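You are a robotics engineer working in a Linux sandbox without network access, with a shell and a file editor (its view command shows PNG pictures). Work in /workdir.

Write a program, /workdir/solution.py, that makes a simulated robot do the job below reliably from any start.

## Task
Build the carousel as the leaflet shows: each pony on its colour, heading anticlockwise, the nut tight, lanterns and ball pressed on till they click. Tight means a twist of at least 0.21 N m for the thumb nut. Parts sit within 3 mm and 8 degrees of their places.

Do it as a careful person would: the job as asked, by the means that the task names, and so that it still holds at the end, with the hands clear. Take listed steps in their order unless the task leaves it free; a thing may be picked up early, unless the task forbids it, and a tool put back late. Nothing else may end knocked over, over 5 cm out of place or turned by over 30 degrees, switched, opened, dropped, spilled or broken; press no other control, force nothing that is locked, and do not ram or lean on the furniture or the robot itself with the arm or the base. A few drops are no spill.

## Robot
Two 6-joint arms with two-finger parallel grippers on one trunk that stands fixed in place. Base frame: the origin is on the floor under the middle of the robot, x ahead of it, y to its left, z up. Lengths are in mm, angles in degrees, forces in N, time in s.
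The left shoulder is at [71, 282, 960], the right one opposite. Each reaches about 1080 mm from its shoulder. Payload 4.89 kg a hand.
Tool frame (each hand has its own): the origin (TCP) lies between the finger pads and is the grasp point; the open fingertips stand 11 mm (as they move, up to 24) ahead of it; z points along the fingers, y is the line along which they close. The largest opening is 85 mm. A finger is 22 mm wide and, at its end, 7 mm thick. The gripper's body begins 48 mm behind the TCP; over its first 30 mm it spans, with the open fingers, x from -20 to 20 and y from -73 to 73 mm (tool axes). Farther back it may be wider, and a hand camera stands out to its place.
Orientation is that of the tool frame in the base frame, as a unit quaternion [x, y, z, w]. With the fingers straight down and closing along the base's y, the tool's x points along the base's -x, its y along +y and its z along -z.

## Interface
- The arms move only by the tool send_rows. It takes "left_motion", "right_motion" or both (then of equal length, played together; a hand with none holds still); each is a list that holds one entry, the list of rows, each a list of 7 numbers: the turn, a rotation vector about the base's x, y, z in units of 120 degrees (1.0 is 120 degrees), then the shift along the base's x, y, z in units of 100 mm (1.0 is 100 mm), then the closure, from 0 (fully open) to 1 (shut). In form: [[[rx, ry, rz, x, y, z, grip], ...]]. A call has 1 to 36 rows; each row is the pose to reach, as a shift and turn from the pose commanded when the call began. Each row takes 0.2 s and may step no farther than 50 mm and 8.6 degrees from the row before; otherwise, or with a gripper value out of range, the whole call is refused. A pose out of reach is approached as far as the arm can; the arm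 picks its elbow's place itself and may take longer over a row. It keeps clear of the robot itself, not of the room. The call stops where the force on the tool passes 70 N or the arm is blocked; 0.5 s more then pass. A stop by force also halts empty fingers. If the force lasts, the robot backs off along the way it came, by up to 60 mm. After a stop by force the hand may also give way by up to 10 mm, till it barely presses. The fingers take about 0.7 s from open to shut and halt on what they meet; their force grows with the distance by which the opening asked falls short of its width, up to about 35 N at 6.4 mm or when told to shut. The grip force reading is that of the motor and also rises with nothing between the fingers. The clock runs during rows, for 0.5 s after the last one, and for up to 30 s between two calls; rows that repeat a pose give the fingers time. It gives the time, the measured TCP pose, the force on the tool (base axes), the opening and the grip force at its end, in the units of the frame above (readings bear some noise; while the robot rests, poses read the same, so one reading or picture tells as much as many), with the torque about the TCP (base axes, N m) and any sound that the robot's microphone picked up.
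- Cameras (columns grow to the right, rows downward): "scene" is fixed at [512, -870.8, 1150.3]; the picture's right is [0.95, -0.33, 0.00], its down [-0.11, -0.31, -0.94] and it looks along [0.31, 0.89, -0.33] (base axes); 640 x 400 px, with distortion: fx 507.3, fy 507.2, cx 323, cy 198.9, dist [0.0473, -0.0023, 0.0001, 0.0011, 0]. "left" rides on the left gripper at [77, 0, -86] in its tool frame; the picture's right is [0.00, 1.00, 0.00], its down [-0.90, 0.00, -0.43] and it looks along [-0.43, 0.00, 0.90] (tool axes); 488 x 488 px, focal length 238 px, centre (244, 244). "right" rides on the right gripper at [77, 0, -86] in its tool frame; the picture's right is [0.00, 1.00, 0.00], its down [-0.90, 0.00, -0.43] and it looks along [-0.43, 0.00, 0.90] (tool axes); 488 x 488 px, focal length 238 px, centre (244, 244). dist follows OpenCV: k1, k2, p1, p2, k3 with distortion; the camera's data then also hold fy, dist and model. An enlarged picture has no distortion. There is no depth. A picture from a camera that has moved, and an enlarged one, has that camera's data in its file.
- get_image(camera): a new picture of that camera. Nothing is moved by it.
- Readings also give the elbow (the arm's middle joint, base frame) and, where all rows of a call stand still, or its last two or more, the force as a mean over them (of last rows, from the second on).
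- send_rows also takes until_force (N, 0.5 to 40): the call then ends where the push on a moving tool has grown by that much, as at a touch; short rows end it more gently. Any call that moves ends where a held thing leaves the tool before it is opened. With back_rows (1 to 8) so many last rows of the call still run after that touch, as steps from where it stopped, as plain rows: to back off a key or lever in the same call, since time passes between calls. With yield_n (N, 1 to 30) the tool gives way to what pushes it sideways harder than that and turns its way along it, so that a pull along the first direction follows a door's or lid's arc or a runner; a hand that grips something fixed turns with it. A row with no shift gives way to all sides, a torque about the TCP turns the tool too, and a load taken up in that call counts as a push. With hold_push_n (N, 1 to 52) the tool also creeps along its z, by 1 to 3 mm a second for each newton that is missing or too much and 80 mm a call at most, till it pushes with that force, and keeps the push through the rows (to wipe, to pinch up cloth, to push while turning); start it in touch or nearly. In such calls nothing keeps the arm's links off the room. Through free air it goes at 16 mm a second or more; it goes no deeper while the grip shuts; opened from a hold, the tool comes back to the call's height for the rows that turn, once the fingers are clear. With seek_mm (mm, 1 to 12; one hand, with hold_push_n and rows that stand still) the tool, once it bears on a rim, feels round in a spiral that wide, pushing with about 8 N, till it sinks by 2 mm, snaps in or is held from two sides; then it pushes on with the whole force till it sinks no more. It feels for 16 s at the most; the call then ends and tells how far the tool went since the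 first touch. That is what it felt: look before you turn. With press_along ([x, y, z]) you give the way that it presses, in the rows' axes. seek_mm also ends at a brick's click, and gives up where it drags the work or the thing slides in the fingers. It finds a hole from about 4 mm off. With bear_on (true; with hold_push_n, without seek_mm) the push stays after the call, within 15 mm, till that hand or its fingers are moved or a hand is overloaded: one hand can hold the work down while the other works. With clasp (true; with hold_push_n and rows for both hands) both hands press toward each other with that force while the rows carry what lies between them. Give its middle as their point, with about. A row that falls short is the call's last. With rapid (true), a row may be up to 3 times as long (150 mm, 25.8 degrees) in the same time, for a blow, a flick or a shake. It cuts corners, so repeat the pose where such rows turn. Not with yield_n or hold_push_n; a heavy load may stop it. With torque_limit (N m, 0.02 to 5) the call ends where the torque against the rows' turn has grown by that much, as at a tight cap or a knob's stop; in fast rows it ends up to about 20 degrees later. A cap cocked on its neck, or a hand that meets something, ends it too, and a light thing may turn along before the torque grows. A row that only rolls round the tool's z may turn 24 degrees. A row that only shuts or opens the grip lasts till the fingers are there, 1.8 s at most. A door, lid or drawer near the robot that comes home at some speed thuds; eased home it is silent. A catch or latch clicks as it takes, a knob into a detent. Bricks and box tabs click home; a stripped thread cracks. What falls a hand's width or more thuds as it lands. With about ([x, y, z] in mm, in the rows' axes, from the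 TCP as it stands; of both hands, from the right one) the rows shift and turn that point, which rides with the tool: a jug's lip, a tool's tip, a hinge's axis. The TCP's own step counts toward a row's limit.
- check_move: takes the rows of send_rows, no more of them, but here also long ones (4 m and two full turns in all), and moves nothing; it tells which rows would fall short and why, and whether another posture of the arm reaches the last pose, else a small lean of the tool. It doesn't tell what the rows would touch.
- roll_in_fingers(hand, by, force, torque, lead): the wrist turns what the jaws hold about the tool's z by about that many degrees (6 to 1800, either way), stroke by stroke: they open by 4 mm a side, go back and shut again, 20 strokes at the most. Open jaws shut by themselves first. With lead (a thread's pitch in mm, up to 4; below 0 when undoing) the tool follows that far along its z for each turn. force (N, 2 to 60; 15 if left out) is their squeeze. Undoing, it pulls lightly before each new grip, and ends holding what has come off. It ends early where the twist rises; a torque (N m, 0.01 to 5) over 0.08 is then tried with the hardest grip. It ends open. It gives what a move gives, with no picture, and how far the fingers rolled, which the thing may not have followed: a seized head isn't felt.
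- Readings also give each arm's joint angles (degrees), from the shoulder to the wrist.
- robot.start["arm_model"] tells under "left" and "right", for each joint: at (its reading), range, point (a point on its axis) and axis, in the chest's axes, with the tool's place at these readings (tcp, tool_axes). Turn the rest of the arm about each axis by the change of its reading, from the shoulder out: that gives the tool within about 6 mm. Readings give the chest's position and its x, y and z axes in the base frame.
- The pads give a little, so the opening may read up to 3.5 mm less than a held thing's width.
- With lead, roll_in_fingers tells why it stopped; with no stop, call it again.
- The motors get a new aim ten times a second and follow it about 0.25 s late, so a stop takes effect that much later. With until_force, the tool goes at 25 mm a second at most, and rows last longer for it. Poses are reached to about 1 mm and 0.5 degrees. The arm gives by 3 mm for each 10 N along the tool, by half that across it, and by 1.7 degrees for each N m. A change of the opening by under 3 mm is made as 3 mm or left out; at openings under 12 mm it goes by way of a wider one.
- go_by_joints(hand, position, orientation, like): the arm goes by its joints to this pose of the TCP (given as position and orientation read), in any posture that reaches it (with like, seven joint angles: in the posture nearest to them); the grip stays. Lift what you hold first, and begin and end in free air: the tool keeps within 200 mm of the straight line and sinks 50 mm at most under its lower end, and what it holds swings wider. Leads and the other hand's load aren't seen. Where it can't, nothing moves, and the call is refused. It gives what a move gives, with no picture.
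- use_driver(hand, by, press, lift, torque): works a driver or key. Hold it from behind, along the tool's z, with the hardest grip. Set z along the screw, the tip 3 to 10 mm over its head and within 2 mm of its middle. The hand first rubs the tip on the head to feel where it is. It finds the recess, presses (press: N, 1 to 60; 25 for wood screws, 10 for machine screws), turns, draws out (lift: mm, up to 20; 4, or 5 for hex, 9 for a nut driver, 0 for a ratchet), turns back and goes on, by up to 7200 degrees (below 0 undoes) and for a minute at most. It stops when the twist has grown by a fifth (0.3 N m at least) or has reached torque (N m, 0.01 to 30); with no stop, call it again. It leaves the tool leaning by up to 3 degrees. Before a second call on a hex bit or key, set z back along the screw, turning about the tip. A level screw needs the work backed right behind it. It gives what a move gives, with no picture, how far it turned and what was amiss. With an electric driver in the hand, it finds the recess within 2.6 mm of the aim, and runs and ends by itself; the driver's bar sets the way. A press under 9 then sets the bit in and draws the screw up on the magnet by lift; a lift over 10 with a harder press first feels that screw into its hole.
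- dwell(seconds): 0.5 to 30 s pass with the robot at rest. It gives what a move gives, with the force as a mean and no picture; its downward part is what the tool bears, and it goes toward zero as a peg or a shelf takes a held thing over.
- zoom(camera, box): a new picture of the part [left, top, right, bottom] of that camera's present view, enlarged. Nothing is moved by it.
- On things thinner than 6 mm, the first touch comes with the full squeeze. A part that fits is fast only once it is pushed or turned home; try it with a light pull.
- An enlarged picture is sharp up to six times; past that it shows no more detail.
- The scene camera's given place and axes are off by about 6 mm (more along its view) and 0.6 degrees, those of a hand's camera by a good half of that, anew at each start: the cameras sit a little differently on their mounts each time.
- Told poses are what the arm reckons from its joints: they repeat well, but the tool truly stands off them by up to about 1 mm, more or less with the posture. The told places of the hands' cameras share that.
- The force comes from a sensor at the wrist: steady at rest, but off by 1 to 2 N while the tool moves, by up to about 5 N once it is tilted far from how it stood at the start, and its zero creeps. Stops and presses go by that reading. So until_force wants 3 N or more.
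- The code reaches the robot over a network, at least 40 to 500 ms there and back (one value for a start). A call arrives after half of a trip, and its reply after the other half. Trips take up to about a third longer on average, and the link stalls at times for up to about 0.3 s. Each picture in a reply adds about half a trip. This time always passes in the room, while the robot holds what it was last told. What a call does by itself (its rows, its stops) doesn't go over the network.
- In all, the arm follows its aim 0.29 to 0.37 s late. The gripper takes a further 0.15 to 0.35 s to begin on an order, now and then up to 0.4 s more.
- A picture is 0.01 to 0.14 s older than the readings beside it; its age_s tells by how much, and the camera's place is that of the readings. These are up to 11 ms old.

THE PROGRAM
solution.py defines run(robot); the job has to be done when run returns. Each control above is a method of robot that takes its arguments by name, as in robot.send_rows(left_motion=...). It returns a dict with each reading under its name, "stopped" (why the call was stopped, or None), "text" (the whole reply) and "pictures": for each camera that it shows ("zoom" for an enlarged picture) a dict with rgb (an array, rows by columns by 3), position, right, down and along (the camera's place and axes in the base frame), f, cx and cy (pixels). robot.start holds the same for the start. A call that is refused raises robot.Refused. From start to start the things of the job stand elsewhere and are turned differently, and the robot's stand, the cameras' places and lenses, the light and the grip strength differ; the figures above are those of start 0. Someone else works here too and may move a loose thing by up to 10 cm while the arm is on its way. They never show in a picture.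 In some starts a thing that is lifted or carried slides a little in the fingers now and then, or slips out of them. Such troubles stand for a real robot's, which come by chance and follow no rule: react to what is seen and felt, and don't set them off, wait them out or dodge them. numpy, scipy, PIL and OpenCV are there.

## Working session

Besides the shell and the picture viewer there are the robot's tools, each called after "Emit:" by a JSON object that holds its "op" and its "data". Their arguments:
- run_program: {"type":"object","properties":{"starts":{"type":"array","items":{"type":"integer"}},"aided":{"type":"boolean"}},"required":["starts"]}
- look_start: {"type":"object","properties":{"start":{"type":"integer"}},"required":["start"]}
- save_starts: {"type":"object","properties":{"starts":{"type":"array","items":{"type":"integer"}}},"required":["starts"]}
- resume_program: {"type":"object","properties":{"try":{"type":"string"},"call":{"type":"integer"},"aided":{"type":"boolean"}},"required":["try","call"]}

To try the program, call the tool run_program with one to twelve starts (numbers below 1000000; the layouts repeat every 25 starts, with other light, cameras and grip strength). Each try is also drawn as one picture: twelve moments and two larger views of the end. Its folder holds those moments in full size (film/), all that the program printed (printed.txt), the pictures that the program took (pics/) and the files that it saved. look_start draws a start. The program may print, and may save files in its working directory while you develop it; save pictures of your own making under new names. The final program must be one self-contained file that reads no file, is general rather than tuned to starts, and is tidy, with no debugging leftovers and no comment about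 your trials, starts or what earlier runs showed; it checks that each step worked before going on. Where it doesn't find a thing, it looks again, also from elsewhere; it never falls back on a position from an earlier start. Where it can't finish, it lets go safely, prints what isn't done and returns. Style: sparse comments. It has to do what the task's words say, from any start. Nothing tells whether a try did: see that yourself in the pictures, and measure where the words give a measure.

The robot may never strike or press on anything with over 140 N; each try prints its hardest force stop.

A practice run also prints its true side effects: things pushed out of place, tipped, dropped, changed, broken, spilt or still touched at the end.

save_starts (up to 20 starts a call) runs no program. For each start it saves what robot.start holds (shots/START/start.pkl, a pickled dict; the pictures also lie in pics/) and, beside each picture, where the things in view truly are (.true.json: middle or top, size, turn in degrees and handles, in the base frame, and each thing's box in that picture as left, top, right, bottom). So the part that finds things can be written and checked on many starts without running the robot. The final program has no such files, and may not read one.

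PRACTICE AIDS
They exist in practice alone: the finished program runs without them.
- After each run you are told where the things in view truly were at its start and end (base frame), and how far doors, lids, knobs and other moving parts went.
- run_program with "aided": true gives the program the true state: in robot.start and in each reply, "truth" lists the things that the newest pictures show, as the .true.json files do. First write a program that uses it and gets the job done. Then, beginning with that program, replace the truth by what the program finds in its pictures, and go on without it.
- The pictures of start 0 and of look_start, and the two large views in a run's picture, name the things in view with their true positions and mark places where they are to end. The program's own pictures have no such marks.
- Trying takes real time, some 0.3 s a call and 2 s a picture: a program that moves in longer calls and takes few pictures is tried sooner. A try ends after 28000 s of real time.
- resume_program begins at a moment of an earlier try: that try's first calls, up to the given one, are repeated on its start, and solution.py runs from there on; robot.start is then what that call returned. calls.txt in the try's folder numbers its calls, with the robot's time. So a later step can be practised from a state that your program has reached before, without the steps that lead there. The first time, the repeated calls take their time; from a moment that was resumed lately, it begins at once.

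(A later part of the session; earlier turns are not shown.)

View /tmp/m1.png

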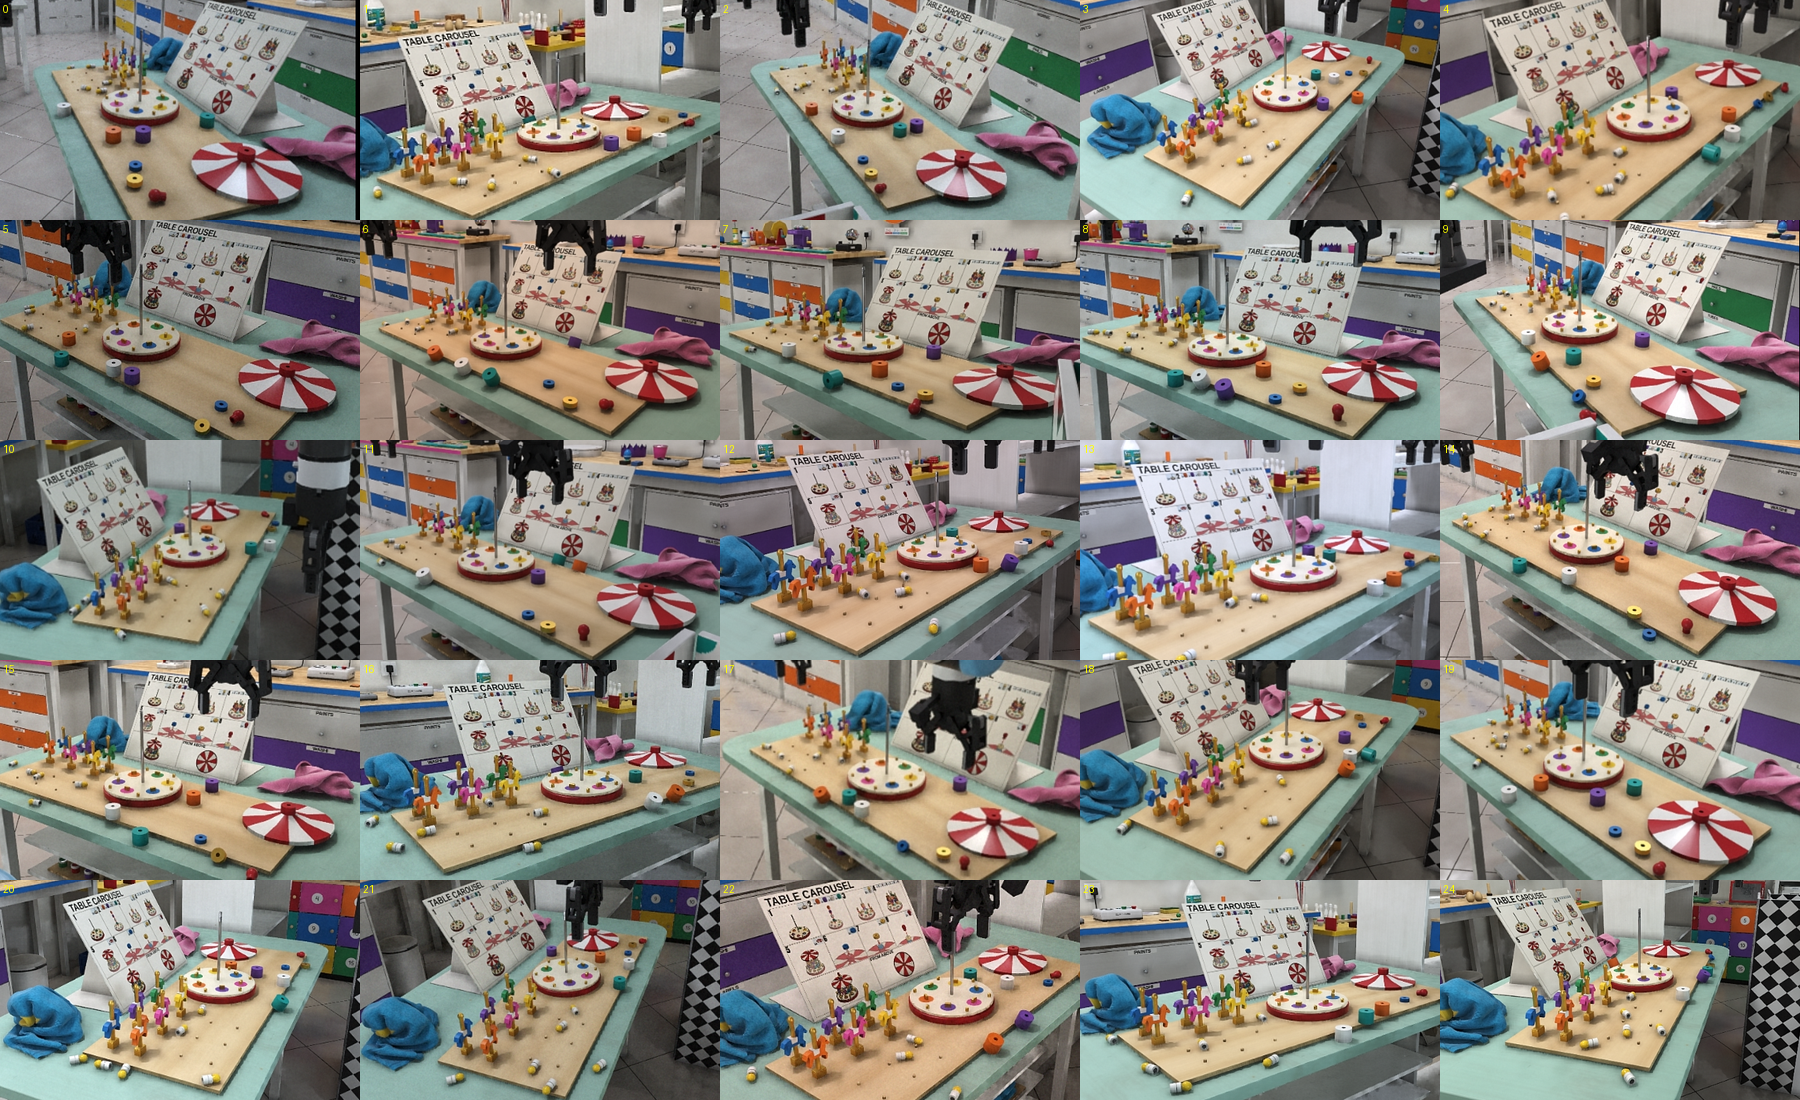

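```bash
cd /workdir; cat > dev/k0.py <<'E'
import numpy as np, time, cv2
from scipy.spatial.transform import Rotation as Rot
from scipy.optimize import least_squares
UP = np.array([0., 0., 1.])
DOWN = np.diag([-1., 1., -1.])
def unit(v):
    v = np.asarray(v, float)
    return v / np.maximum(np.linalg.norm(v, axis=-1, keepdims=True), 1e-12)
def turn(axis, deg): return Rot.from_rotvec(unit(axis) * np.radians(deg)).as_matrix()
def rz(a): return turn([0,0,1],a)
def ry(a): return turn([0,1,0],a)
def rx(a): return turn([1,0,0],a)
def pose(R, p):
    T = np.eye(4); T[:3, :3] = R; T[:3, 3] = p
    return T
def lean(tilt, toward, roll=0):
    """tool z tilted by tilt toward azimuth"""
    a=np.radians(toward)
    return turn([np.sin(a),-np.cos(a),0],tilt)@rz(roll)@DOWN
MOUNT=pose(np.array([[0,1,0],[-0.9025,0,-0.4307],[-0.4307,0,0.9025]]).T,[77,0,-86])
def ik(T, side):
    s = 1. if side=='left' else -1.
    x,y,z,p=T[...,:3,0],T[...,:3,1],T[...,:3,2],T[...,:3,3]
    W=p-242*z-np.array([60,420*s,960.])
    r=np.hypot(W[...,0],W[...,1])
    phi=np.arctan2(W[...,1],W[...,0])+s*np.arcsin(np.clip(134/r,-1,1))
    u=np.stack([np.cos(phi),np.sin(phi),0*phi],-1); n=np.stack([-np.sin(phi),np.cos(phi),0*phi],-1)
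    q6=np.arccos(np.clip(-s*(z*n).sum(-1),-1,1))
    al=np.arctan2(-(z*u).sum(-1),-z[...,2])  # pitch: 0 down, + toward robot
    a=(W*u).sum(-1)-100*np.cos(al); b=W[...,2]+100*np.sin(al)
    d=np.hypot(a,b)
    q4=np.arccos(np.clip((d*d-425**2-392**2)/(2*425*392),-1,1))
    q2=np.arctan2(a,b)-np.arctan2(392*np.sin(q4),425+392*np.cos(q4))
    q5=q2+q4-al
    e=u*np.cos(al)[...,None]-UP*np.sin(al)[...,None]
    q7=s*np.arctan2(-(y*e).sum(-1),-(x*e).sum(-1))
    return np.degrees(np.stack([-s*phi,q2,q4,q5,q6,q7],-1)),d
class Arm:
    def __init__(s,robot,h):
        s.r=robot; s.h=h; s.g=0.; s.upd(robot.start); s.cmd=s.T.copy(); s.verbose=True
    def upd(s,r):
        s.last=r
        s.p=np.array(r[s.h+'_position']); s.R=Rot.from_quat(r[s.h+'_orientation']).as_matrix(); s.T=pose(s.R,s.p)
        s.w=r[s.h+'_width']; s.f=np.array(r[s.h+'_contact_force']); s.q=r[s.h+'_joint angles']; s.tq=np.array(r[s.h+'_wrist_torque'])
    def rows(s,rows,tag='',**kw):
        r=s.r.send_rows(**{s.h+'_motion':[[[float(x) for x in q] for q in rows]]},**kw)
        s.upd(r)
        extra=[l for l in r['text'].split('\n') if not l.startswith(('t:','left_','right_','chest','left joints','right joints'))]
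        if s.verbose: print(s.h[0],tag,'t',r['t'],'at',s.p,'f',s.f,'tq',s.tq,'w',s.w,'gf',r[s.h+'_grasp_force'],'|',r['stopped'] or '',*extra)
        return r
    def move(s,p=None,R=None,g=None,step=40,hold=0,**kw):
        p0,R0=s.cmd[:3,3],s.cmd[:3,:3]
        p=p0 if p is None else np.array(p,float); R=R0 if R is None else R
        if g is not None: s.g=g
        d=p-p0; rv=Rot.from_matrix(R@R0.T).as_rotvec(degrees=True)
        n=int(max(1,np.ceil(np.linalg.norm(d)/step),np.ceil(np.linalg.norm(rv)/8)))
        rows=[[*(rv*k/n/120),*(d*k/n/100),s.g] for k in list(range(1,n+1))+[n]*hold]
        r=s.rows(rows,'to %s'%p.round(1),**kw)
        s.cmd=pose(R,p)
        if r['stopped'] or kw or np.linalg.norm(s.p-p)>5: s.cmd=s.T.copy()
        return r
    def grip(s,g): return s.move(g=g)
    def cam(s): return s.cmd@MOUNT
    def zoom(s,P,mm):
        C=s.cam(); d=C[:3,:3].T@(np.array(P)-C[:3,3]); u=244+237.6*d[:2]/d[2]; h=int(min(244,max(41,mm/d[2]*237.6/2)))
        u=np.clip(np.round(u),h,488-h)
        return s.r.zoom(camera=s.h,box=[int(u[0]-h),int(u[1]-h),int(u[0]+h),int(u[1]+h)])['pictures']['zoom']
    def look(s,P,R,dist,mm,ray=(-0.35,0,0.94)):
        p=np.array(P)-R@(MOUNT[:3,3]+unit(ray)*dist)
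        q,d=ik(pose(R,p),s.h)
        if d>812: print('too far',d); return
        s.move(p,R,hold=1)
        return s.zoom(P,mm)
E
cat > /tmp/a.py <<'E'
import sys,pickle; sys.path.insert(0,'dev')
from k0 import *
for s in [0,1,9,13]:
    d=pickle.load(open(f'shots/{s}/start.pkl','rb'))
    for h in ['left','right']:
        T=pose(Rot.from_quat(d[h+'_orientation']).as_matrix(),d[h+'_position'])
        c=d['pictures'][h]; C=pose(np.array([c['right'],c['down'],c['along']]).T,c['position'])
        print(ik(T,h)[0].round(1),d[h+'_joint angles'],c['f'],c['cx'],c['rgb'].shape,(np.linalg.inv(T)@C)[:3,2:].T.round(4).tolist())
print(ik(pose(ry(-35)@DOWN,[760,60,1100]),'left'),'[21.0, 26.5, 0.0, 77.8, 137.3, 101.8, 17.6]')
print({(p['f'],p['cx'],p['cy'],p['rgb'].shape,'dist' in p) for s in range(25) for k,p in pickle.load(open(f'shots/{s}/start.pkl','rb'))['pictures'].items() if k!='scene'})
E
python3 /tmp/a.py
```

```text
[ -4.4   8.   95.2 103.3  90.   -4.4] [-4.4, 8.0, 0.0, 95.3, 103.3, 90.0, -4.4] 237.6 244.0 (488, 488, 3) [[-0.4307, -0.0002, 0.9025], [77.3, -0.4, -86.1]]
[ 12.3   4.3  99.9 104.2  90.   12.5] [12.4, 4.3, 0.0, 99.9, 104.3, 90.0, 12.4] 237.6 244.0 (488, 488, 3) [[-0.4309, 0.0005, 0.9024], [76.9008, 0.3462, -85.9]]
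[ 9.3 -0.1 96.4 96.3 89.8  9. ] [9.3, -0.1, 0.0, 96.4, 96.2, 89.8, 9.1] 237.6 244.0 (488, 488, 3) [[-0.4288, 0.0016, 0.9034], [77.5024, -0.009, -86.0016]]
[ -2.8  11.3  97.7 108.9  90.   -2.8] [-2.8, 11.3, 0.0, 97.6, 108.9, 90.0, -2.8] 237.6 244.0 (488, 488, 3) [[-0.4297, 0.0003, 0.9031], [76.5, 0.4, -86.3]]
[18.7 10.1 89.2 99.3 90.  18.7] [18.7, 10.1, 0.0, 89.2, 99.3, 90.0, 18.7] 237.6 244.0 (488, 488, 3) [[-0.4303, -0.0012, 0.9026], [77.3, 0.2, -86.0]]
[-13.4   6.6 101.7 108.3  90.  -13.4] [-13.4, 6.5, 0.0, 101.8, 108.3, 90.0, -13.5] 237.6 244.0 (488, 488, 3) [[-0.431, -0.0008, 0.9024], [76.9, 0.1, -86.2]]
[ 6.   3.5 95.8 99.2 90.   5.9] [6.0, 3.4, 0.0, 95.8, 99.2, 90.0, 6.0] 237.6 244.0 (488, 488, 3) [[-0.4302, -0.0007, 0.9028], [76.1, -0.0522, -86.0]]
[ -1.5  11.   94.9 105.8  90.   -1.5] [-1.5, 11.0, 0.0, 94.8, 105.8, 90.0, -1.5] 237.6 244.0 (488, 488, 3) [[-0.43, -0.001, 0.9028], [76.6, -0.4, -86.3]]
(array([ 21.0855296 ,  26.48983135,  77.81268759, 137.46009773,
       101.90856933,  17.52855532]), np.float64(636.1055752955115)) [21.0, 26.5, 0.0, 77.8, 137.3, 101.8, 17.6]
{(237.6, 244.0, 244.0, (488, 488, 3), False)}
```

```bash
cd /workdir; cat dev/k0.py > solution.py; cat >> solution.py <<'E'
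import pickle
def run(robot):
    L=Arm(robot,'left'); Rr=Arm(robot,'right'); L.verbose=Rr.verbose=False
    D={}
    def keep(n,A,c):
        if c is not None: D.setdefault(n,[]).append((A.h,c,A.cmd.copy()))
    deck=[810,40,775]
    for A,home,az in ((L,[600,330,1100],-25),(Rr,[600,-330,1100],25)):
        A.move([700,home[1]*0.6,1100],DOWN)
        for tilt,tw,roll,dist in [(0,0,0,350),(15,az,0,380),(20,az,80,380),(20,az,-80,380),(25,az+50,0,370),(25,az-50,0,370),(30,az,0,380)]:
            keep('deck',A,A.look(deck,lean(tilt,tw,roll),dist,230))
        A.move(A.cmd[:3,3]+[-100,0,60]); A.move(home,DOWN)
    # low views of deck
    for tilt,tw in [(45,-10),(45,-60)]:
        R=lean(tilt,tw,tw)
        L.move(np.array(deck)+[0,0,100]-R[:,2]*260,R)
        keep('decklow',L,L.look([810,40,850],R,330,300))
        for n,P,mm in [('rodtop',[810,40,960],60),('stud',[734,84,780],60),('tenon',[750,40,780],60),('deckedge',[715,40,765],80)]: keep(n,L,L.zoom(P,mm))
    L.move([600,330,1000],DOWN)
    for tilt,tw,roll in [(50,0,0),(45,-70,-70),(10,0,0)]:
        R=lean(tilt,tw,roll)
        L.move(np.array([830,425,860])-R[:,2]*150,R)
        keep('pony',L,L.look([830,425,803],R,260,130))
        keep('ponyfoot',L,L.zoom([830,425,760],50))
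    for tilt,tw,roll,P in [(0,0,0,[750,209,759]),(0,0,0,[701,368,759]),(30,0,0,[701,368,759]),(30,40,40,[701,368,759]),(40,-50,-50,[701,368,759])]:
        keep('lantern',L,L.look(P,lean(tilt,tw,roll),230,60))
    L.move([600,330,1000],DOWN)
    for n,P,mm in [('drum',[660,-72,765],70),('wdrum',[601,-95,754],70),('nut',[680,-252,756],70),('collar',[666,-329,756],60),('ball',[615,-292,750],70),('canopy',[853,-261,775],230)]:
        for tilt,tw,roll in [(0,0,0),(40,0,0),(30,60,60)]:
            keep(n,Rr,Rr.look(P,lean(tilt,tw,roll),230 if n!='canopy' else 290,mm))
            if n=='canopy': keep('hub',Rr,Rr.zoom([853,-261,790],60))
    # gripper
    Rr.move([520,-330,1000],DOWN)
    L.move([560,150,950],DOWN)
    R=lean(70,90,90)
    Rr.move([560,-170,1000],R)
    for roll in (0,90):
        L.move(R=rz(roll)@DOWN)
        for g in (0,0.4,0.8,1):
            L.grip(g); keep('grip%d'%roll,Rr,Rr.zoom([560,150,1040],330)); D['grip%d'%roll][-1]+=(L.cmd.copy(),L.w)
            keep('tip%d'%roll,Rr,Rr.zoom([560,150,960],140)); D['tip%d'%roll][-1]+=(L.cmd.copy(),L.w)
            if roll==0: keep('own',L,robot.get_image(camera='left')['pictures']['left']); print(g,L.w)
    pickle.dump(D,open('geo.pkl','wb'))
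E
```

```text
(no output)
```

Emit:
{"op": "run_program", "data": {"starts": [1]}}

```text
start 1: the program ran to its end; ended at 151 s after 144 calls; force stops 0; side effects: none; picture: runs/007_start1/film.png
truly, at the start (base frame, mm): carousel deck middle [810.0, 40.0, 861.0], turned -90.0 degrees; pink pony middle [830.0, 330.0, 803.0], turned -90.0 degrees; blue pony middle [895.0, 425.0, 803.0], turned -90.0 degrees; yellow pony middle [830.0, 235.0, 803.0], turned -90.0 degrees; green pony middle [895.0, 235.0, 803.0], turned -90.0 degrees; orange pony middle [830.0, 425.0, 803.0], turned -90.0 degrees; purple pony middle [895.0, 330.0, 803.0], turned -90.0 degrees; teal column drum middle [954.0, -6.0, 760.0], turned -180.0 degrees; white column drum middle [601.0, -95.0, 754.0], turned 18.0 degrees; purple column drum middle [660.0, 25.0, 765.0], turned -73.0 degrees; orange column drum middle [660.0, -72.0, 765.0], turned 93.0 degrees; striped canopy middle [853.0, -261.0, 774.0], turned 88.0 degrees; canopy collar middle [666.0, -329.0, 756.0], turned -83.0 degrees; toy lantern middle [770.0, 394.0, 759.0], turned -59.0 degrees; toy lantern middle [750.0, 209.0, 759.0], turned -74.0 degrees; toy lantern middle [701.0, 368.0, 759.0], turned 41.0 degrees
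truly, at the end (base frame, mm): carousel deck middle [810.0, 40.0, 861.0], turned -90.0 degrees; pink pony middle [830.0, 330.0, 803.0], turned -90.0 degrees; blue pony middle [895.0, 425.0, 803.0], turned -90.0 degrees; yellow pony middle [830.0, 235.0, 803.0], turned -90.0 degrees; green pony middle [895.0, 235.0, 803.0], turned -90.0 degrees; orange pony middle [830.0, 425.0, 803.0], turned -90.0 degrees; purple pony middle [895.0, 330.0, 803.0], turned -90.0 degrees; teal column drum middle [954.0, -6.0, 760.0], turned -180.0 degrees; white column drum middle [601.0, -95.0, 754.0], turned 18.0 degrees; purple column drum middle [660.0, 25.0, 765.0], turned -73.0 degrees; orange column drum middle [660.0, -72.0, 765.0], turned 93.0 degrees; striped canopy middle [853.0, -261.0, 774.0], turned 88.0 degrees; canopy collar middle [666.0, -329.0, 756.0], turned -83.0 degrees; toy lantern middle [927.0, 359.0, 759.0], turned 43.0 degrees; toy lantern middle [770.0, 394.0, 759.0], turned -59.0 degrees; toy lantern middle [750.0, 209.0, 759.0], turned -74.0 degrees
0 85.1
0.4 51.1
0.8 17.3
1 0.0
```

```bash
cd /workdir; cat > /tmp/a.py <<'E'
import pickle,numpy as np
from PIL import Image,ImageDraw
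D=pickle.load(open('runs/007_start1/geo.pkl','rb'))
print({k:len(v) for k,v in D.items()})
def M(items,out,cols,sz):
    M=Image.new('RGB',(cols*sz,((len(items)+cols-1)//cols)*sz))
    for k,(n,i) in enumerate(items):
        im=Image.fromarray(D[n][i][1]['rgb'][::-1,::-1]).resize((sz,sz),Image.LANCZOS); ImageDraw.Draw(im).text((3,3),f'{n}{i}',fill=(255,255,0))
        M.paste(im,((k%cols)*sz,(k//cols)*sz))
    M.save(out)
M([('decklow',0),('rodtop',0),('stud',0),('tenon',0),('deckedge',0),('pony',0),('ponyfoot',0),('pony',1),('ponyfoot',1),('pony',2),('lantern',1),('lantern',2),('lantern',3),('drum',1),('wdrum',0),('nut',1),('collar',1),('ball',0),('ball',2),('hub',1)],'/tmp/m1.png',5,380)
M([('grip0',0),('grip0',2),('grip90',0),('own',0),('tip0',0),('tip0',2),('tip90',2),('own',2)],'/tmp/m2.png',4,420)
E
python3 /tmp/a.py
```

```text
{'deck': 14, 'decklow': 2, 'rodtop': 2, 'stud': 2, 'tenon': 2, 'deckedge': 2, 'pony': 3, 'ponyfoot': 3, 'lantern': 5, 'drum': 3, 'wdrum': 3, 'nut': 3, 'collar': 3, 'ball': 3, 'canopy': 3, 'hub': 3, 'grip0': 4, 'tip0': 4, 'own': 4, 'grip90': 4, 'tip90': 4}
```

View /tmp/m1.png

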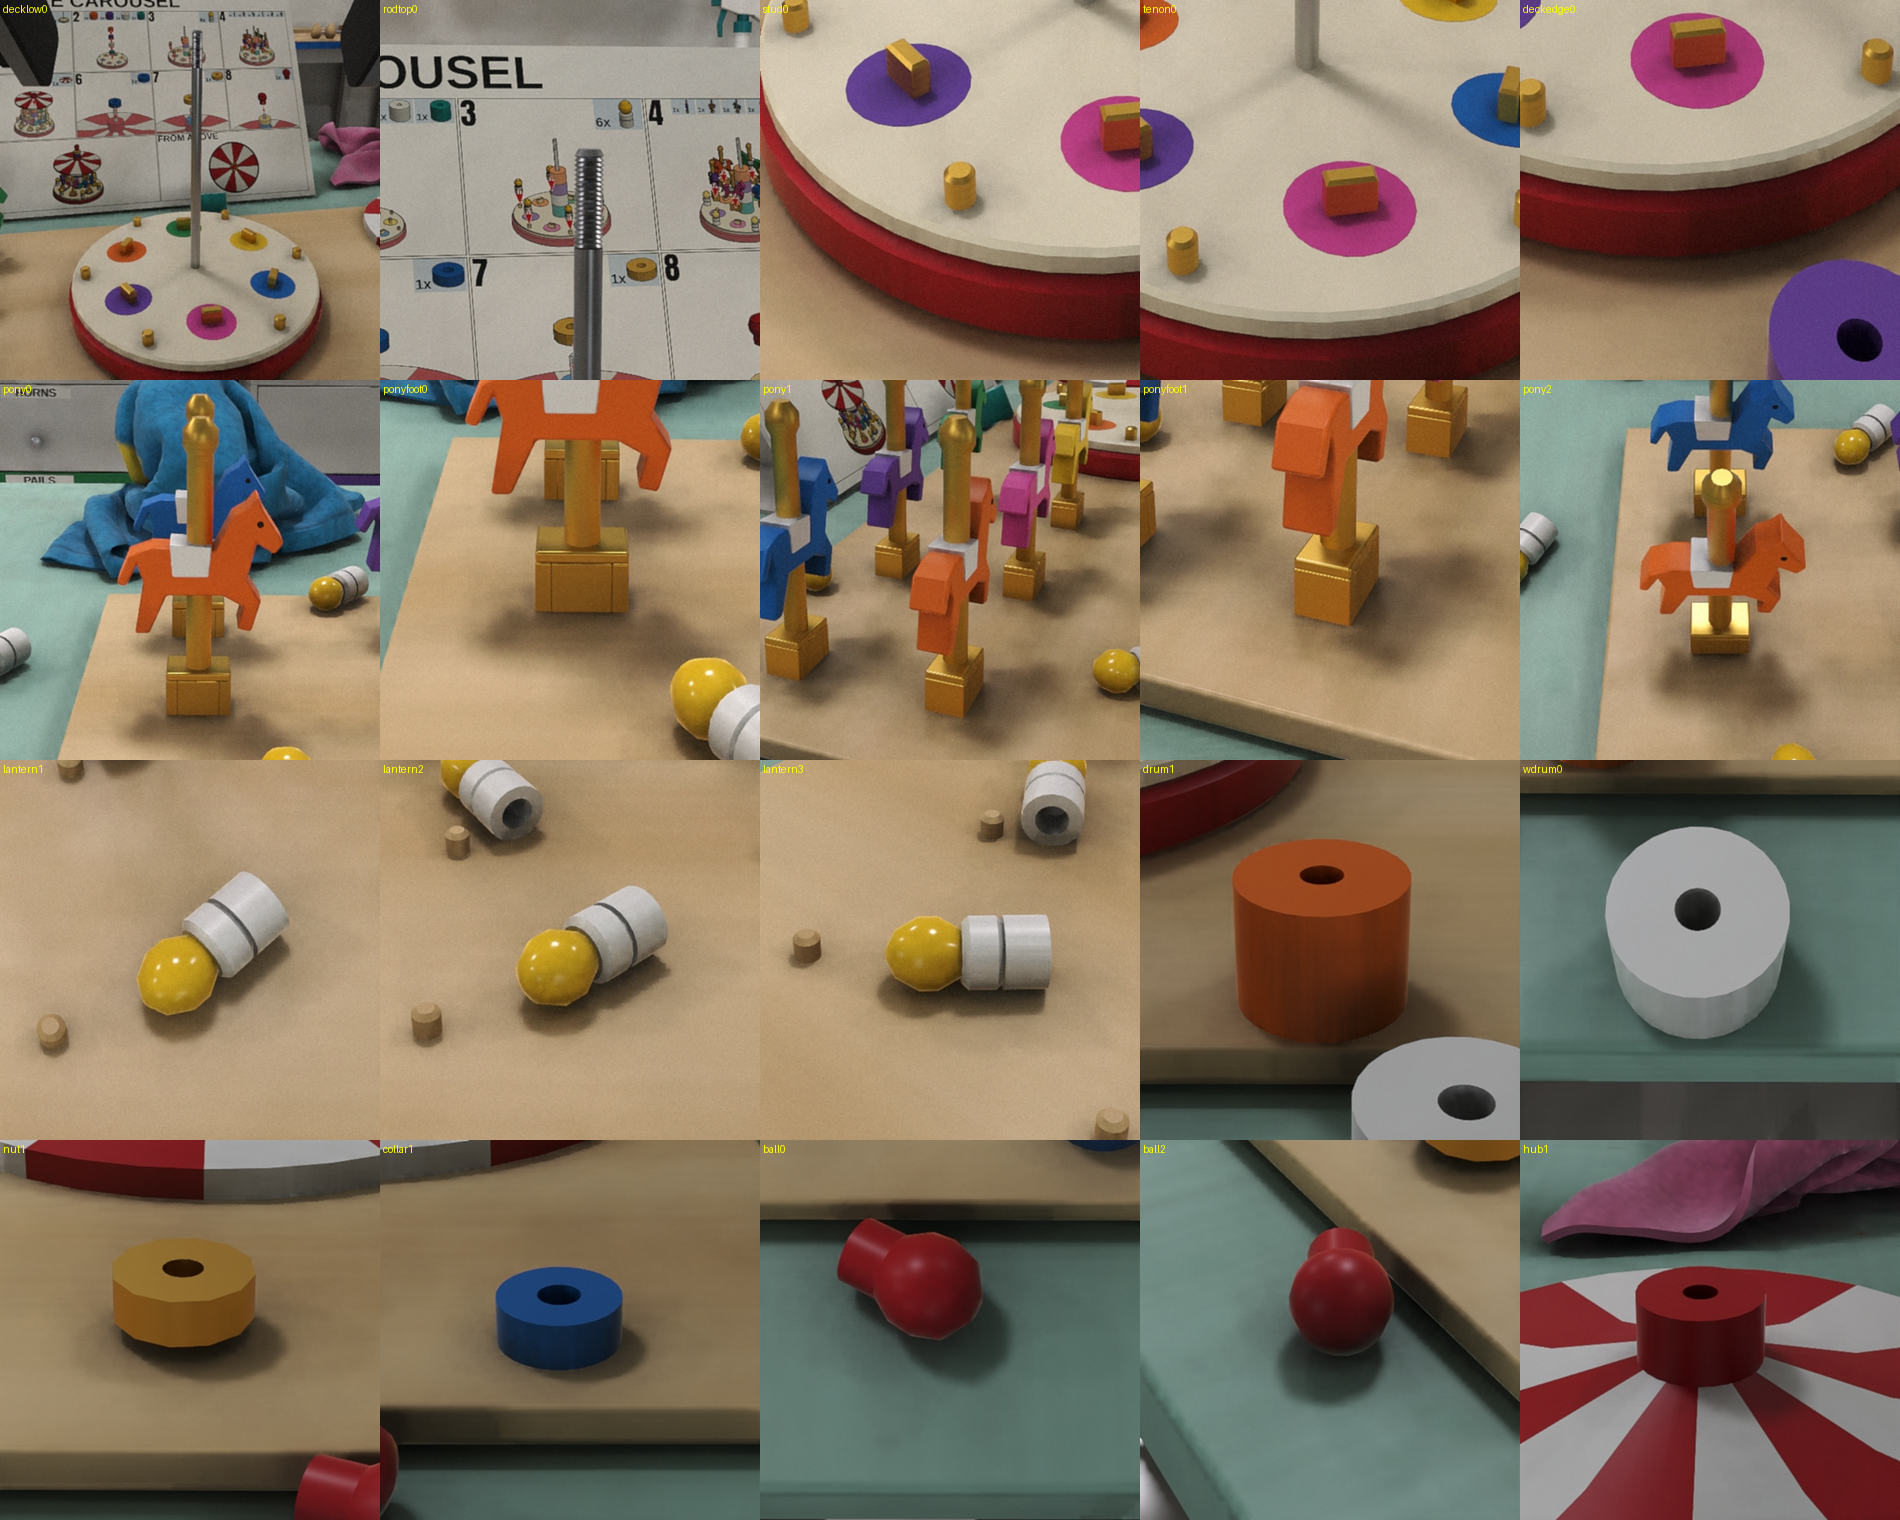

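View /tmp/m2.png

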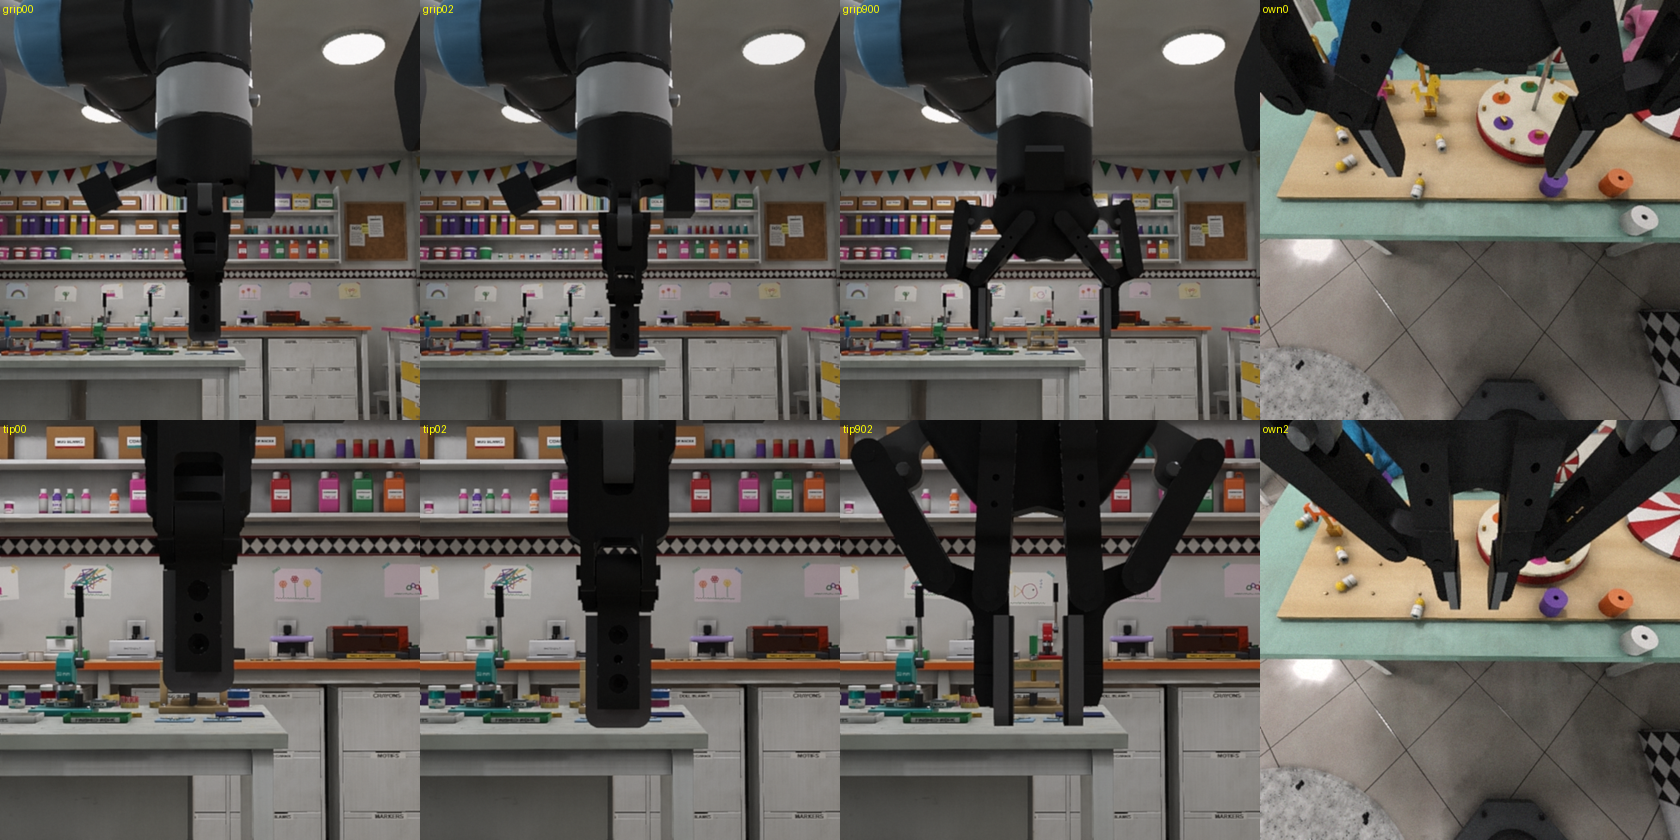

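```bash
cd /workdir; cat > dev/m0.py <<'E'
import sys,pickle; sys.path.insert(0,'/workdir/dev')
from k0 import *
from PIL import Image,ImageDraw
def se3(v): return pose(Rot.from_rotvec(np.radians(v[3:])).as_matrix(),v[:3])
class V:
    def __init__(s,h,c):
        s.h=h; s.rgb=c['rgb']; s.img=cv2.GaussianBlur(c['rgb'].astype(np.float32),(0,0),0.7)
        s.C=pose(Rot.from_matrix(np.array([c['right'],c['down'],c['along']]).T).as_matrix(),c['position']); s.f=c['f']; s.c=np.array([c['cx'],c['cy']])
    def cam(s,K): return s.C@se3(K[s.h])
    def proj(s,P,K):
        C=s.cam(K); d=(np.asarray(P,float)-C[:3,3])@C[:3,:3]
        return s.c+s.f*d[...,:2]/d[...,2:]
    def plane(s,u,K,P0,n):
        C=s.cam(K); u=np.asarray(u,float); d=np.concatenate([(u-s.c)/s.f,np.ones(u.shape[:-1]+(1,))],-1)@C[:3,:3].T
        return C[:3,3]+d*(((P0-C[:3,3])@n)/(d@n))[...,None]
def edges(v,p,n,L):
    t=np.arange(-L,L+.01,0.5); tg=n[:,::-1]*[1,-1]
    S=0
    for k in (-1.5,0,1.5):
        q=(p[:,None]+n[:,None]*t[None,:,None]+k*tg[:,None]).astype(np.float32)
        S=S+cv2.remap(v.img,q[...,0],q[...,1],cv2.INTER_LINEAR,borderMode=cv2.BORDER_REPLICATE)/3
    G=np.linalg.norm(S[:,2:]-S[:,:-2],axis=2); t=t[1:-1]
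    i=np.clip(G.argmax(1),1,len(t)-2); r=np.arange(len(p))
    a,b,c=G[r,i-1],G[r,i],G[r,i+1]
    off=t[i]+0.5*np.clip(0.5*(a-c)/np.minimum(a-2*b+c,-1e-6),-1,1)
    ok=(b>6)&(p>3).all(1)&(p<484).all(1)&(S.max(2).min(1)>35)
    return p+n*off[:,None],ok
D=pickle.load(open('/workdir/runs/007_start1/geo.pkl','rb'))
VS={k:[V(x[0],x[1]) for x in v] for k,v in D.items()}
E
cat > /tmp/a.py <<'E'
import sys; sys.path.insert(0,'dev')
from m0 import *
views=VS['deck']+VS['decklow']+VS['stud']+VS['tenon']
a=np.radians(np.arange(0,360,10)); cs=np.stack([np.cos(a),np.sin(a),0*a],1)
def model(x):
    b=np.radians(x[3]+np.arange(6)*60); cen=np.stack([x[0]+x[4]*np.cos(b),x[1]+x[4]*np.sin(b),x[2]+0*b],1)
    return (cen[:,None]+x[5]*cs[None]).reshape(-1,3),(cen[:,None]+(x[5]+.1)*cs[None]).reshape(-1,3)
x=np.r_[810,40,775,0,62,17,np.zeros(12),0]
KK=lambda x:{'left':x[6:12],'right':x[12:18]}
for L in (14,10,6,4,3,3):
    obs=[]
    P,P2=model(x)
    for v in views:
        p=v.proj(P,KK(x)); pp=p.reshape(6,36,2); tg=unit(np.roll(pp,-1,1)-np.roll(pp,1,1)).reshape(-1,2); n=tg[:,::-1]*[1,-1]
        q,ok=edges(v,p,n,L); obs.append((q,n,ok))
    def res(x,split=False):
        P,_=model(x); r=[((v.proj(P,KK(x))-q)*n).sum(1)[ok] for v,(q,n,ok) in zip(views,obs)]
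        return r if split else np.concatenate(r)
    s=least_squares(res,x,loss='cauchy',f_scale=L/6); x=s.x
    print(L,x.round(2),np.median(abs(s.fun)).round(3))
print([(np.median(abs(r)).round(2),len(r)) for r in res(x,True)])
pickle.dump(KK(x),open('dev/K1.pkl','wb'))
E
python3 /tmp/a.py
```

```text
14 [ 8.0956e+02  3.9990e+01  7.7725e+02  2.3000e-01  6.6430e+01  1.7510e+01
  1.1900e+00  1.4300e+00 -5.8500e+00 -5.0000e-02  4.2000e-01 -4.8000e-01
 -5.6300e+00 -5.1500e+00 -2.7400e+00 -2.8000e-01  4.8000e-01 -2.0000e-02
  0.0000e+00] 1.138
10 [ 8.0956e+02  4.0000e+01  7.7722e+02  3.5000e-01  6.6690e+01  1.8010e+01
 -1.5000e-01  1.9200e+00 -6.5200e+00  1.0000e-02  6.5000e-01 -5.2000e-01
 -2.9400e+00 -3.9700e+00 -2.3300e+00 -5.0000e-02  4.0000e-02 -2.5000e-01
  0.0000e+00] 0.46
6 [ 8.0955e+02  4.0050e+01  7.7720e+02  2.7000e-01  6.6650e+01  1.8000e+01
  2.3000e-01  1.7100e+00 -6.2100e+00 -2.0000e-02  5.9000e-01 -4.8000e-01
 -2.6000e+00 -3.9200e+00 -2.0800e+00 -3.0000e-02 -1.0000e-02 -1.9000e-01
  0.0000e+00] 0.424
4 [ 8.0955e+02  4.0080e+01  7.7717e+02  2.1000e-01  6.6630e+01  1.8000e+01
  5.6000e-01  1.6000e+00 -6.0500e+00 -4.0000e-02  5.4000e-01 -4.6000e-01
 -2.4000e+00 -3.8700e+00 -1.9800e+00 -2.0000e-02 -4.0000e-02 -1.4000e-01
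  0.0000e+00] 0.397
3 [ 8.0956e+02  4.0110e+01  7.7712e+02  1.8000e-01  6.6670e+01  1.8010e+01
  7.4000e-01  1.6100e+00 -6.2000e+00 -4.0000e-02  5.1000e-01 -4.4000e-01
 -2.2800e+00 -3.7900e+00 -2.1500e+00 -1.0000e-02 -6.0000e-02 -1.2000e-01
  0.0000e+00] 0.388
3 [ 8.0956e+02  4.0110e+01  7.7713e+02  1.9000e-01  6.6650e+01  1.8010e+01
  7.1000e-01  1.5500e+00 -6.1400e+00 -5.0000e-02  5.2000e-01 -4.4000e-01
 -2.2900e+00 -3.7800e+00 -2.0900e+00 -1.0000e-02 -6.0000e-02 -1.2000e-01
  0.0000e+00] 0.392
[(np.float64(0.21), 210), (np.float64(0.26), 210), (np.float64(0.17), 216), (np.float64(0.57), 212), (np.float64(0.71), 208), (np.float64(1.99), 216), (np.float64(0.73), 209), (np.float64(0.6), 210), (np.float64(0.37), 210), (np.float64(0.35), 211), (np.float64(0.12), 216), (np.float64(0.16), 216), (np.float64(0.22), 210), (np.float64(0.54), 206), (np.float64(0.42), 211), (np.float64(0.84), 212), (np.float64(0.28), 55), (np.float64(2.45), 58), (np.float64(0.38), 95), (np.float64(2.47), 107)]
```

```bash
cd /workdir; cat >> dev/m0.py <<'E'
def axes(T,side):
    s = 1. if side=='left' else -1.
    q,_=ik(T,side); q=np.radians(q); phi=-s*q[0]
    u=np.array([np.cos(phi),np.sin(phi),0]); n=np.array([-np.sin(phi),np.cos(phi),0])
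    B=np.array([60,420*s,960.]); E=B+425*(np.sin(q[1])*u+np.cos(q[1])*UP); F=E+392*(np.sin(q[1]+q[2])*u+np.cos(q[1]+q[2])*UP)
    W=T[:3,3]-242*T[:3,2]; e=unit(W-(F-134*s*n))
    return [(B,UP),(B,n),(E,n),(F,n),(W,e)],[unit(E-B),unit(F-E),n,e]
E
cat > /tmp/a.py <<'E'
import sys; sys.path.insert(0,'dev')
from m0 import *
np.set_printoptions(suppress=True,linewidth=150)
views=VS['deck']+VS['decklow']+VS['stud']+VS['tenon']
for v in views: v.C0=v.C.copy(); v.ax=axes(v.C@np.linalg.inv(MOUNT),v.h)
a=np.radians(np.arange(0,360,10)); cs=np.stack([np.cos(a),np.sin(a),0*a],1)
def model(x):
    b=np.radians(x[3]+np.arange(6)*60); cen=np.stack([x[0]+x[4]*np.cos(b),x[1]+x[4]*np.sin(b),x[2]+0*b],1)
    return (cen[:,None]+x[5]*cs[None]).reshape(-1,3)
KK=lambda x:{'left':x[6:12],'right':x[12:18]}
def setq(x):
    for v in views:
        dq=x[18:23] if v.h=='left' else x[23:28]
        C=v.C0.copy()
        for (p,w),d in zip(v.ax[0],dq):
            R=turn(w,d); C=pose(R,p-R@p)@C
        v.C=C
for use in (0,1):
  x=np.r_[809.56,40.1,777.1,0.19,66.65,18,.7,1.55,-6.14,-.05,.52,-.44,-2.3,-3.8,-2.1,0,-.06,-.12,np.zeros(10)]
  for L in (6,4,3):
    obs=[]
    P=model(x); setq(x)
    for v in views:
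        p=v.proj(P,KK(x)); pp=p.reshape(6,36,2); tg=unit(np.roll(pp,-1,1)-np.roll(pp,1,1)).reshape(-1,2); n=tg[:,::-1]*[1,-1]
        q,ok=edges(v,p,n,L); obs.append((q,n,ok))
    def res(x,split=False):
        setq(x)
        P=model(x); r=[((v.proj(P,KK(x))-q)*n).sum(1)[ok] for v,(q,n,ok) in zip(views,obs)]
        return r if split else np.concatenate(r+[x[18:]*(5 if use else 1000)])
    s=least_squares(res,x,loss='soft_l1',f_scale=L/6); x=s.x
  print(L,x.round(2),np.median(abs(s.fun)).round(3))
  print([float(np.median(abs(r)).round(2)) for r in res(x,True)])
  for v,(q,n,ok),r in zip(views,obs,res(x,True)):
    sh=np.linalg.lstsq(n[ok][abs(r)<4],r[abs(r)<4],rcond=None)[0]; print((sh*350/v.f).round(2),end=' ')
  print()
E
python3 /tmp/a.py
```

```text
3 [809.96  41.35 777.38   0.37  66.37  17.94   0.61   1.    -4.88  -0.12   0.55  -0.6   -2.04  -3.2    0.06   0.13  -0.06  -0.24  -0.     0.     0.
  -0.     0.16   0.06  -0.    -0.07  -0.     0.  ] 0.26
[0.33, 0.55, 0.16, 0.17, 0.24, 0.85, 0.35, 0.29, 0.42, 0.12, 0.18, 0.12, 0.16, 0.2, 0.32, 0.27, 0.22, 0.46, 0.33, 0.6]
[-0.12  0.18] [-0.21  0.25] [-0.02 -0.13] [ 0.1  -0.02] [-0.11  0.15] [ 0.38 -0.36] [ 0.18 -0.16] [ 0.16 -0.12] [-0.07  0.24] [ 0.03 -0.04] [-0.06 -0.11] [ 0.03 -0.06] [-0.04  0.  ] [-0.03  0.06] [0.27 0.03] [-0.11  0.1 ] [-0.   -0.08] [-0.18 -0.04] [0.06 0.01] [-0.21 -0.06] 
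3 [809.83  42.2  775.28   0.32  66.16  17.88   1.46  -0.09  -3.93  -0.29   0.44  -0.61  -1.91  -3.45   1.41   0.12  -0.1   -0.13  -0.02   0.17   0.09
  -0.18   0.26   0.13   0.14  -0.05  -0.12  -0.02] 0.188
[0.13, 0.51, 0.13, 0.15, 0.15, 0.34, 0.15, 0.21, 0.37, 0.17, 0.14, 0.07, 0.14, 0.13, 0.2, 0.35, 0.46, 0.3, 0.24, 0.32]
[ 0.03 -0.05] [-0.21  0.21] [-0.05  0.03] [ 0.04 -0.04] [0.02 0.02] [ 0.14 -0.14] [ 0.11 -0.03] [ 0.12 -0.07] [-0.08  0.22] [ 0.06 -0.07] [-0.05 -0.06] [0.02 0.02] [-0.02 -0.  ] [-0.03 -0.04] [ 0.14 -0.05] [0.13 0.2 ] [-0.15 -0.13] [-0.    0.04] [-0.07 -0.05] [-0.04  0.  ] 
```

```bash
cd /workdir; cat >> dev/m0.py <<'E'
K={'left':np.array([0.61,1.,-4.88,-0.12,0.55,-0.6]),'right':np.array([-2.04,-3.2,0.06,0.13,-0.06,-0.24])}
def rect(v,P0,ex,ey,lo,hi,ppm,grid=10,name=''):
    xs=np.arange(lo[0],hi[0],1/ppm); ys=np.arange(hi[1],lo[1],-1/ppm)
    P=np.array(P0,float)+xs[None,:,None]*np.array(ex,float)+ys[:,None,None]*np.array(ey,float)
    u=v.proj(P,K).astype(np.float32)
    im=cv2.remap(v.rgb,u[...,0],u[...,1],cv2.INTER_CUBIC)
    im=(255*(im/255.)**0.75).astype(np.uint8)
    im=Image.fromarray(im); d=ImageDraw.Draw(im,'RGBA')
    for x in range(int(np.ceil(lo[0]/grid))*grid,int(hi[0]),grid):
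        d.line([((x-lo[0])*ppm,0),((x-lo[0])*ppm,im.height)],fill=(0,255,255,70)); d.text(((x-lo[0])*ppm+1,0),str(x),fill=(255,255,255))
    for y in range(int(np.ceil(lo[1]/grid))*grid,int(hi[1]),grid):
        d.line([(0,(hi[1]-y)*ppm),(im.width,(hi[1]-y)*ppm)],fill=(0,255,255,70)); d.text((0,(hi[1]-y)*ppm),str(y),fill=(255,255,255))
    d.text((20,im.height-12),name,fill=(255,255,0))
    return im
def sheet(ims,out,W=1600):
    x=y=h=0; pos=[]
    for i in ims:
        if x+i.width>W: x=0;y+=h;h=0
        pos.append((x,y)); x+=i.width; h=max(h,i.height)
    M=Image.new('RGB',(W,y+h))
    for i,p in zip(ims,pos): M.paste(i,p)
    M.save(out)
E
cat > /tmp/a.py <<'E'
import sys; sys.path.insert(0,'dev')
from m0 import *
ims=[rect(VS['pony'][0],[830-6,425,751],[0,-1,0],UP,(-35,-5),(35,110),6,name='pony side x-6'),
rect(VS['pony'][2],[830,425,765],[0,-1,0],[1,0,0],(-20,-20),(20,20),8,5,name='foot top z765'),
rect(VS['rodtop'][0],[810,40,971],[0,-1,0],UP,(-10,-40),(10,8),10,5,name='rod'),
rect(VS['stud'][0],[810-76.2,40+44,775],[0,-1,0],UP,(-12,-8),(12,16),12,5,name='stud'),
rect(VS['tenon'][0],[810-66-3,40,775],[0,-1,0],UP,(-14,-8),(14,16),12,5,name='tenon'),
rect(VS['deck'][0],[810,40,783],[0,-1,0],[1,0,0],(-110,-110),(110,110),3,name='deck z783'),
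rect(VS['deckedge'][0],[810-105,40,751],[0,-1,0],UP,(-14,-8),(14,35),8,5,name='edge'),
rect(VS['lantern'][0],[750,209,759],rz(-74+90)@[1,0,0],rz(-74+90)@[0,1,0],(-22,-22),(22,22),9,5,name='lantern'),
]
sheet(ims,'/tmp/m1.png')
E
python3 /tmp/a.py
```

```text
(no output)
```

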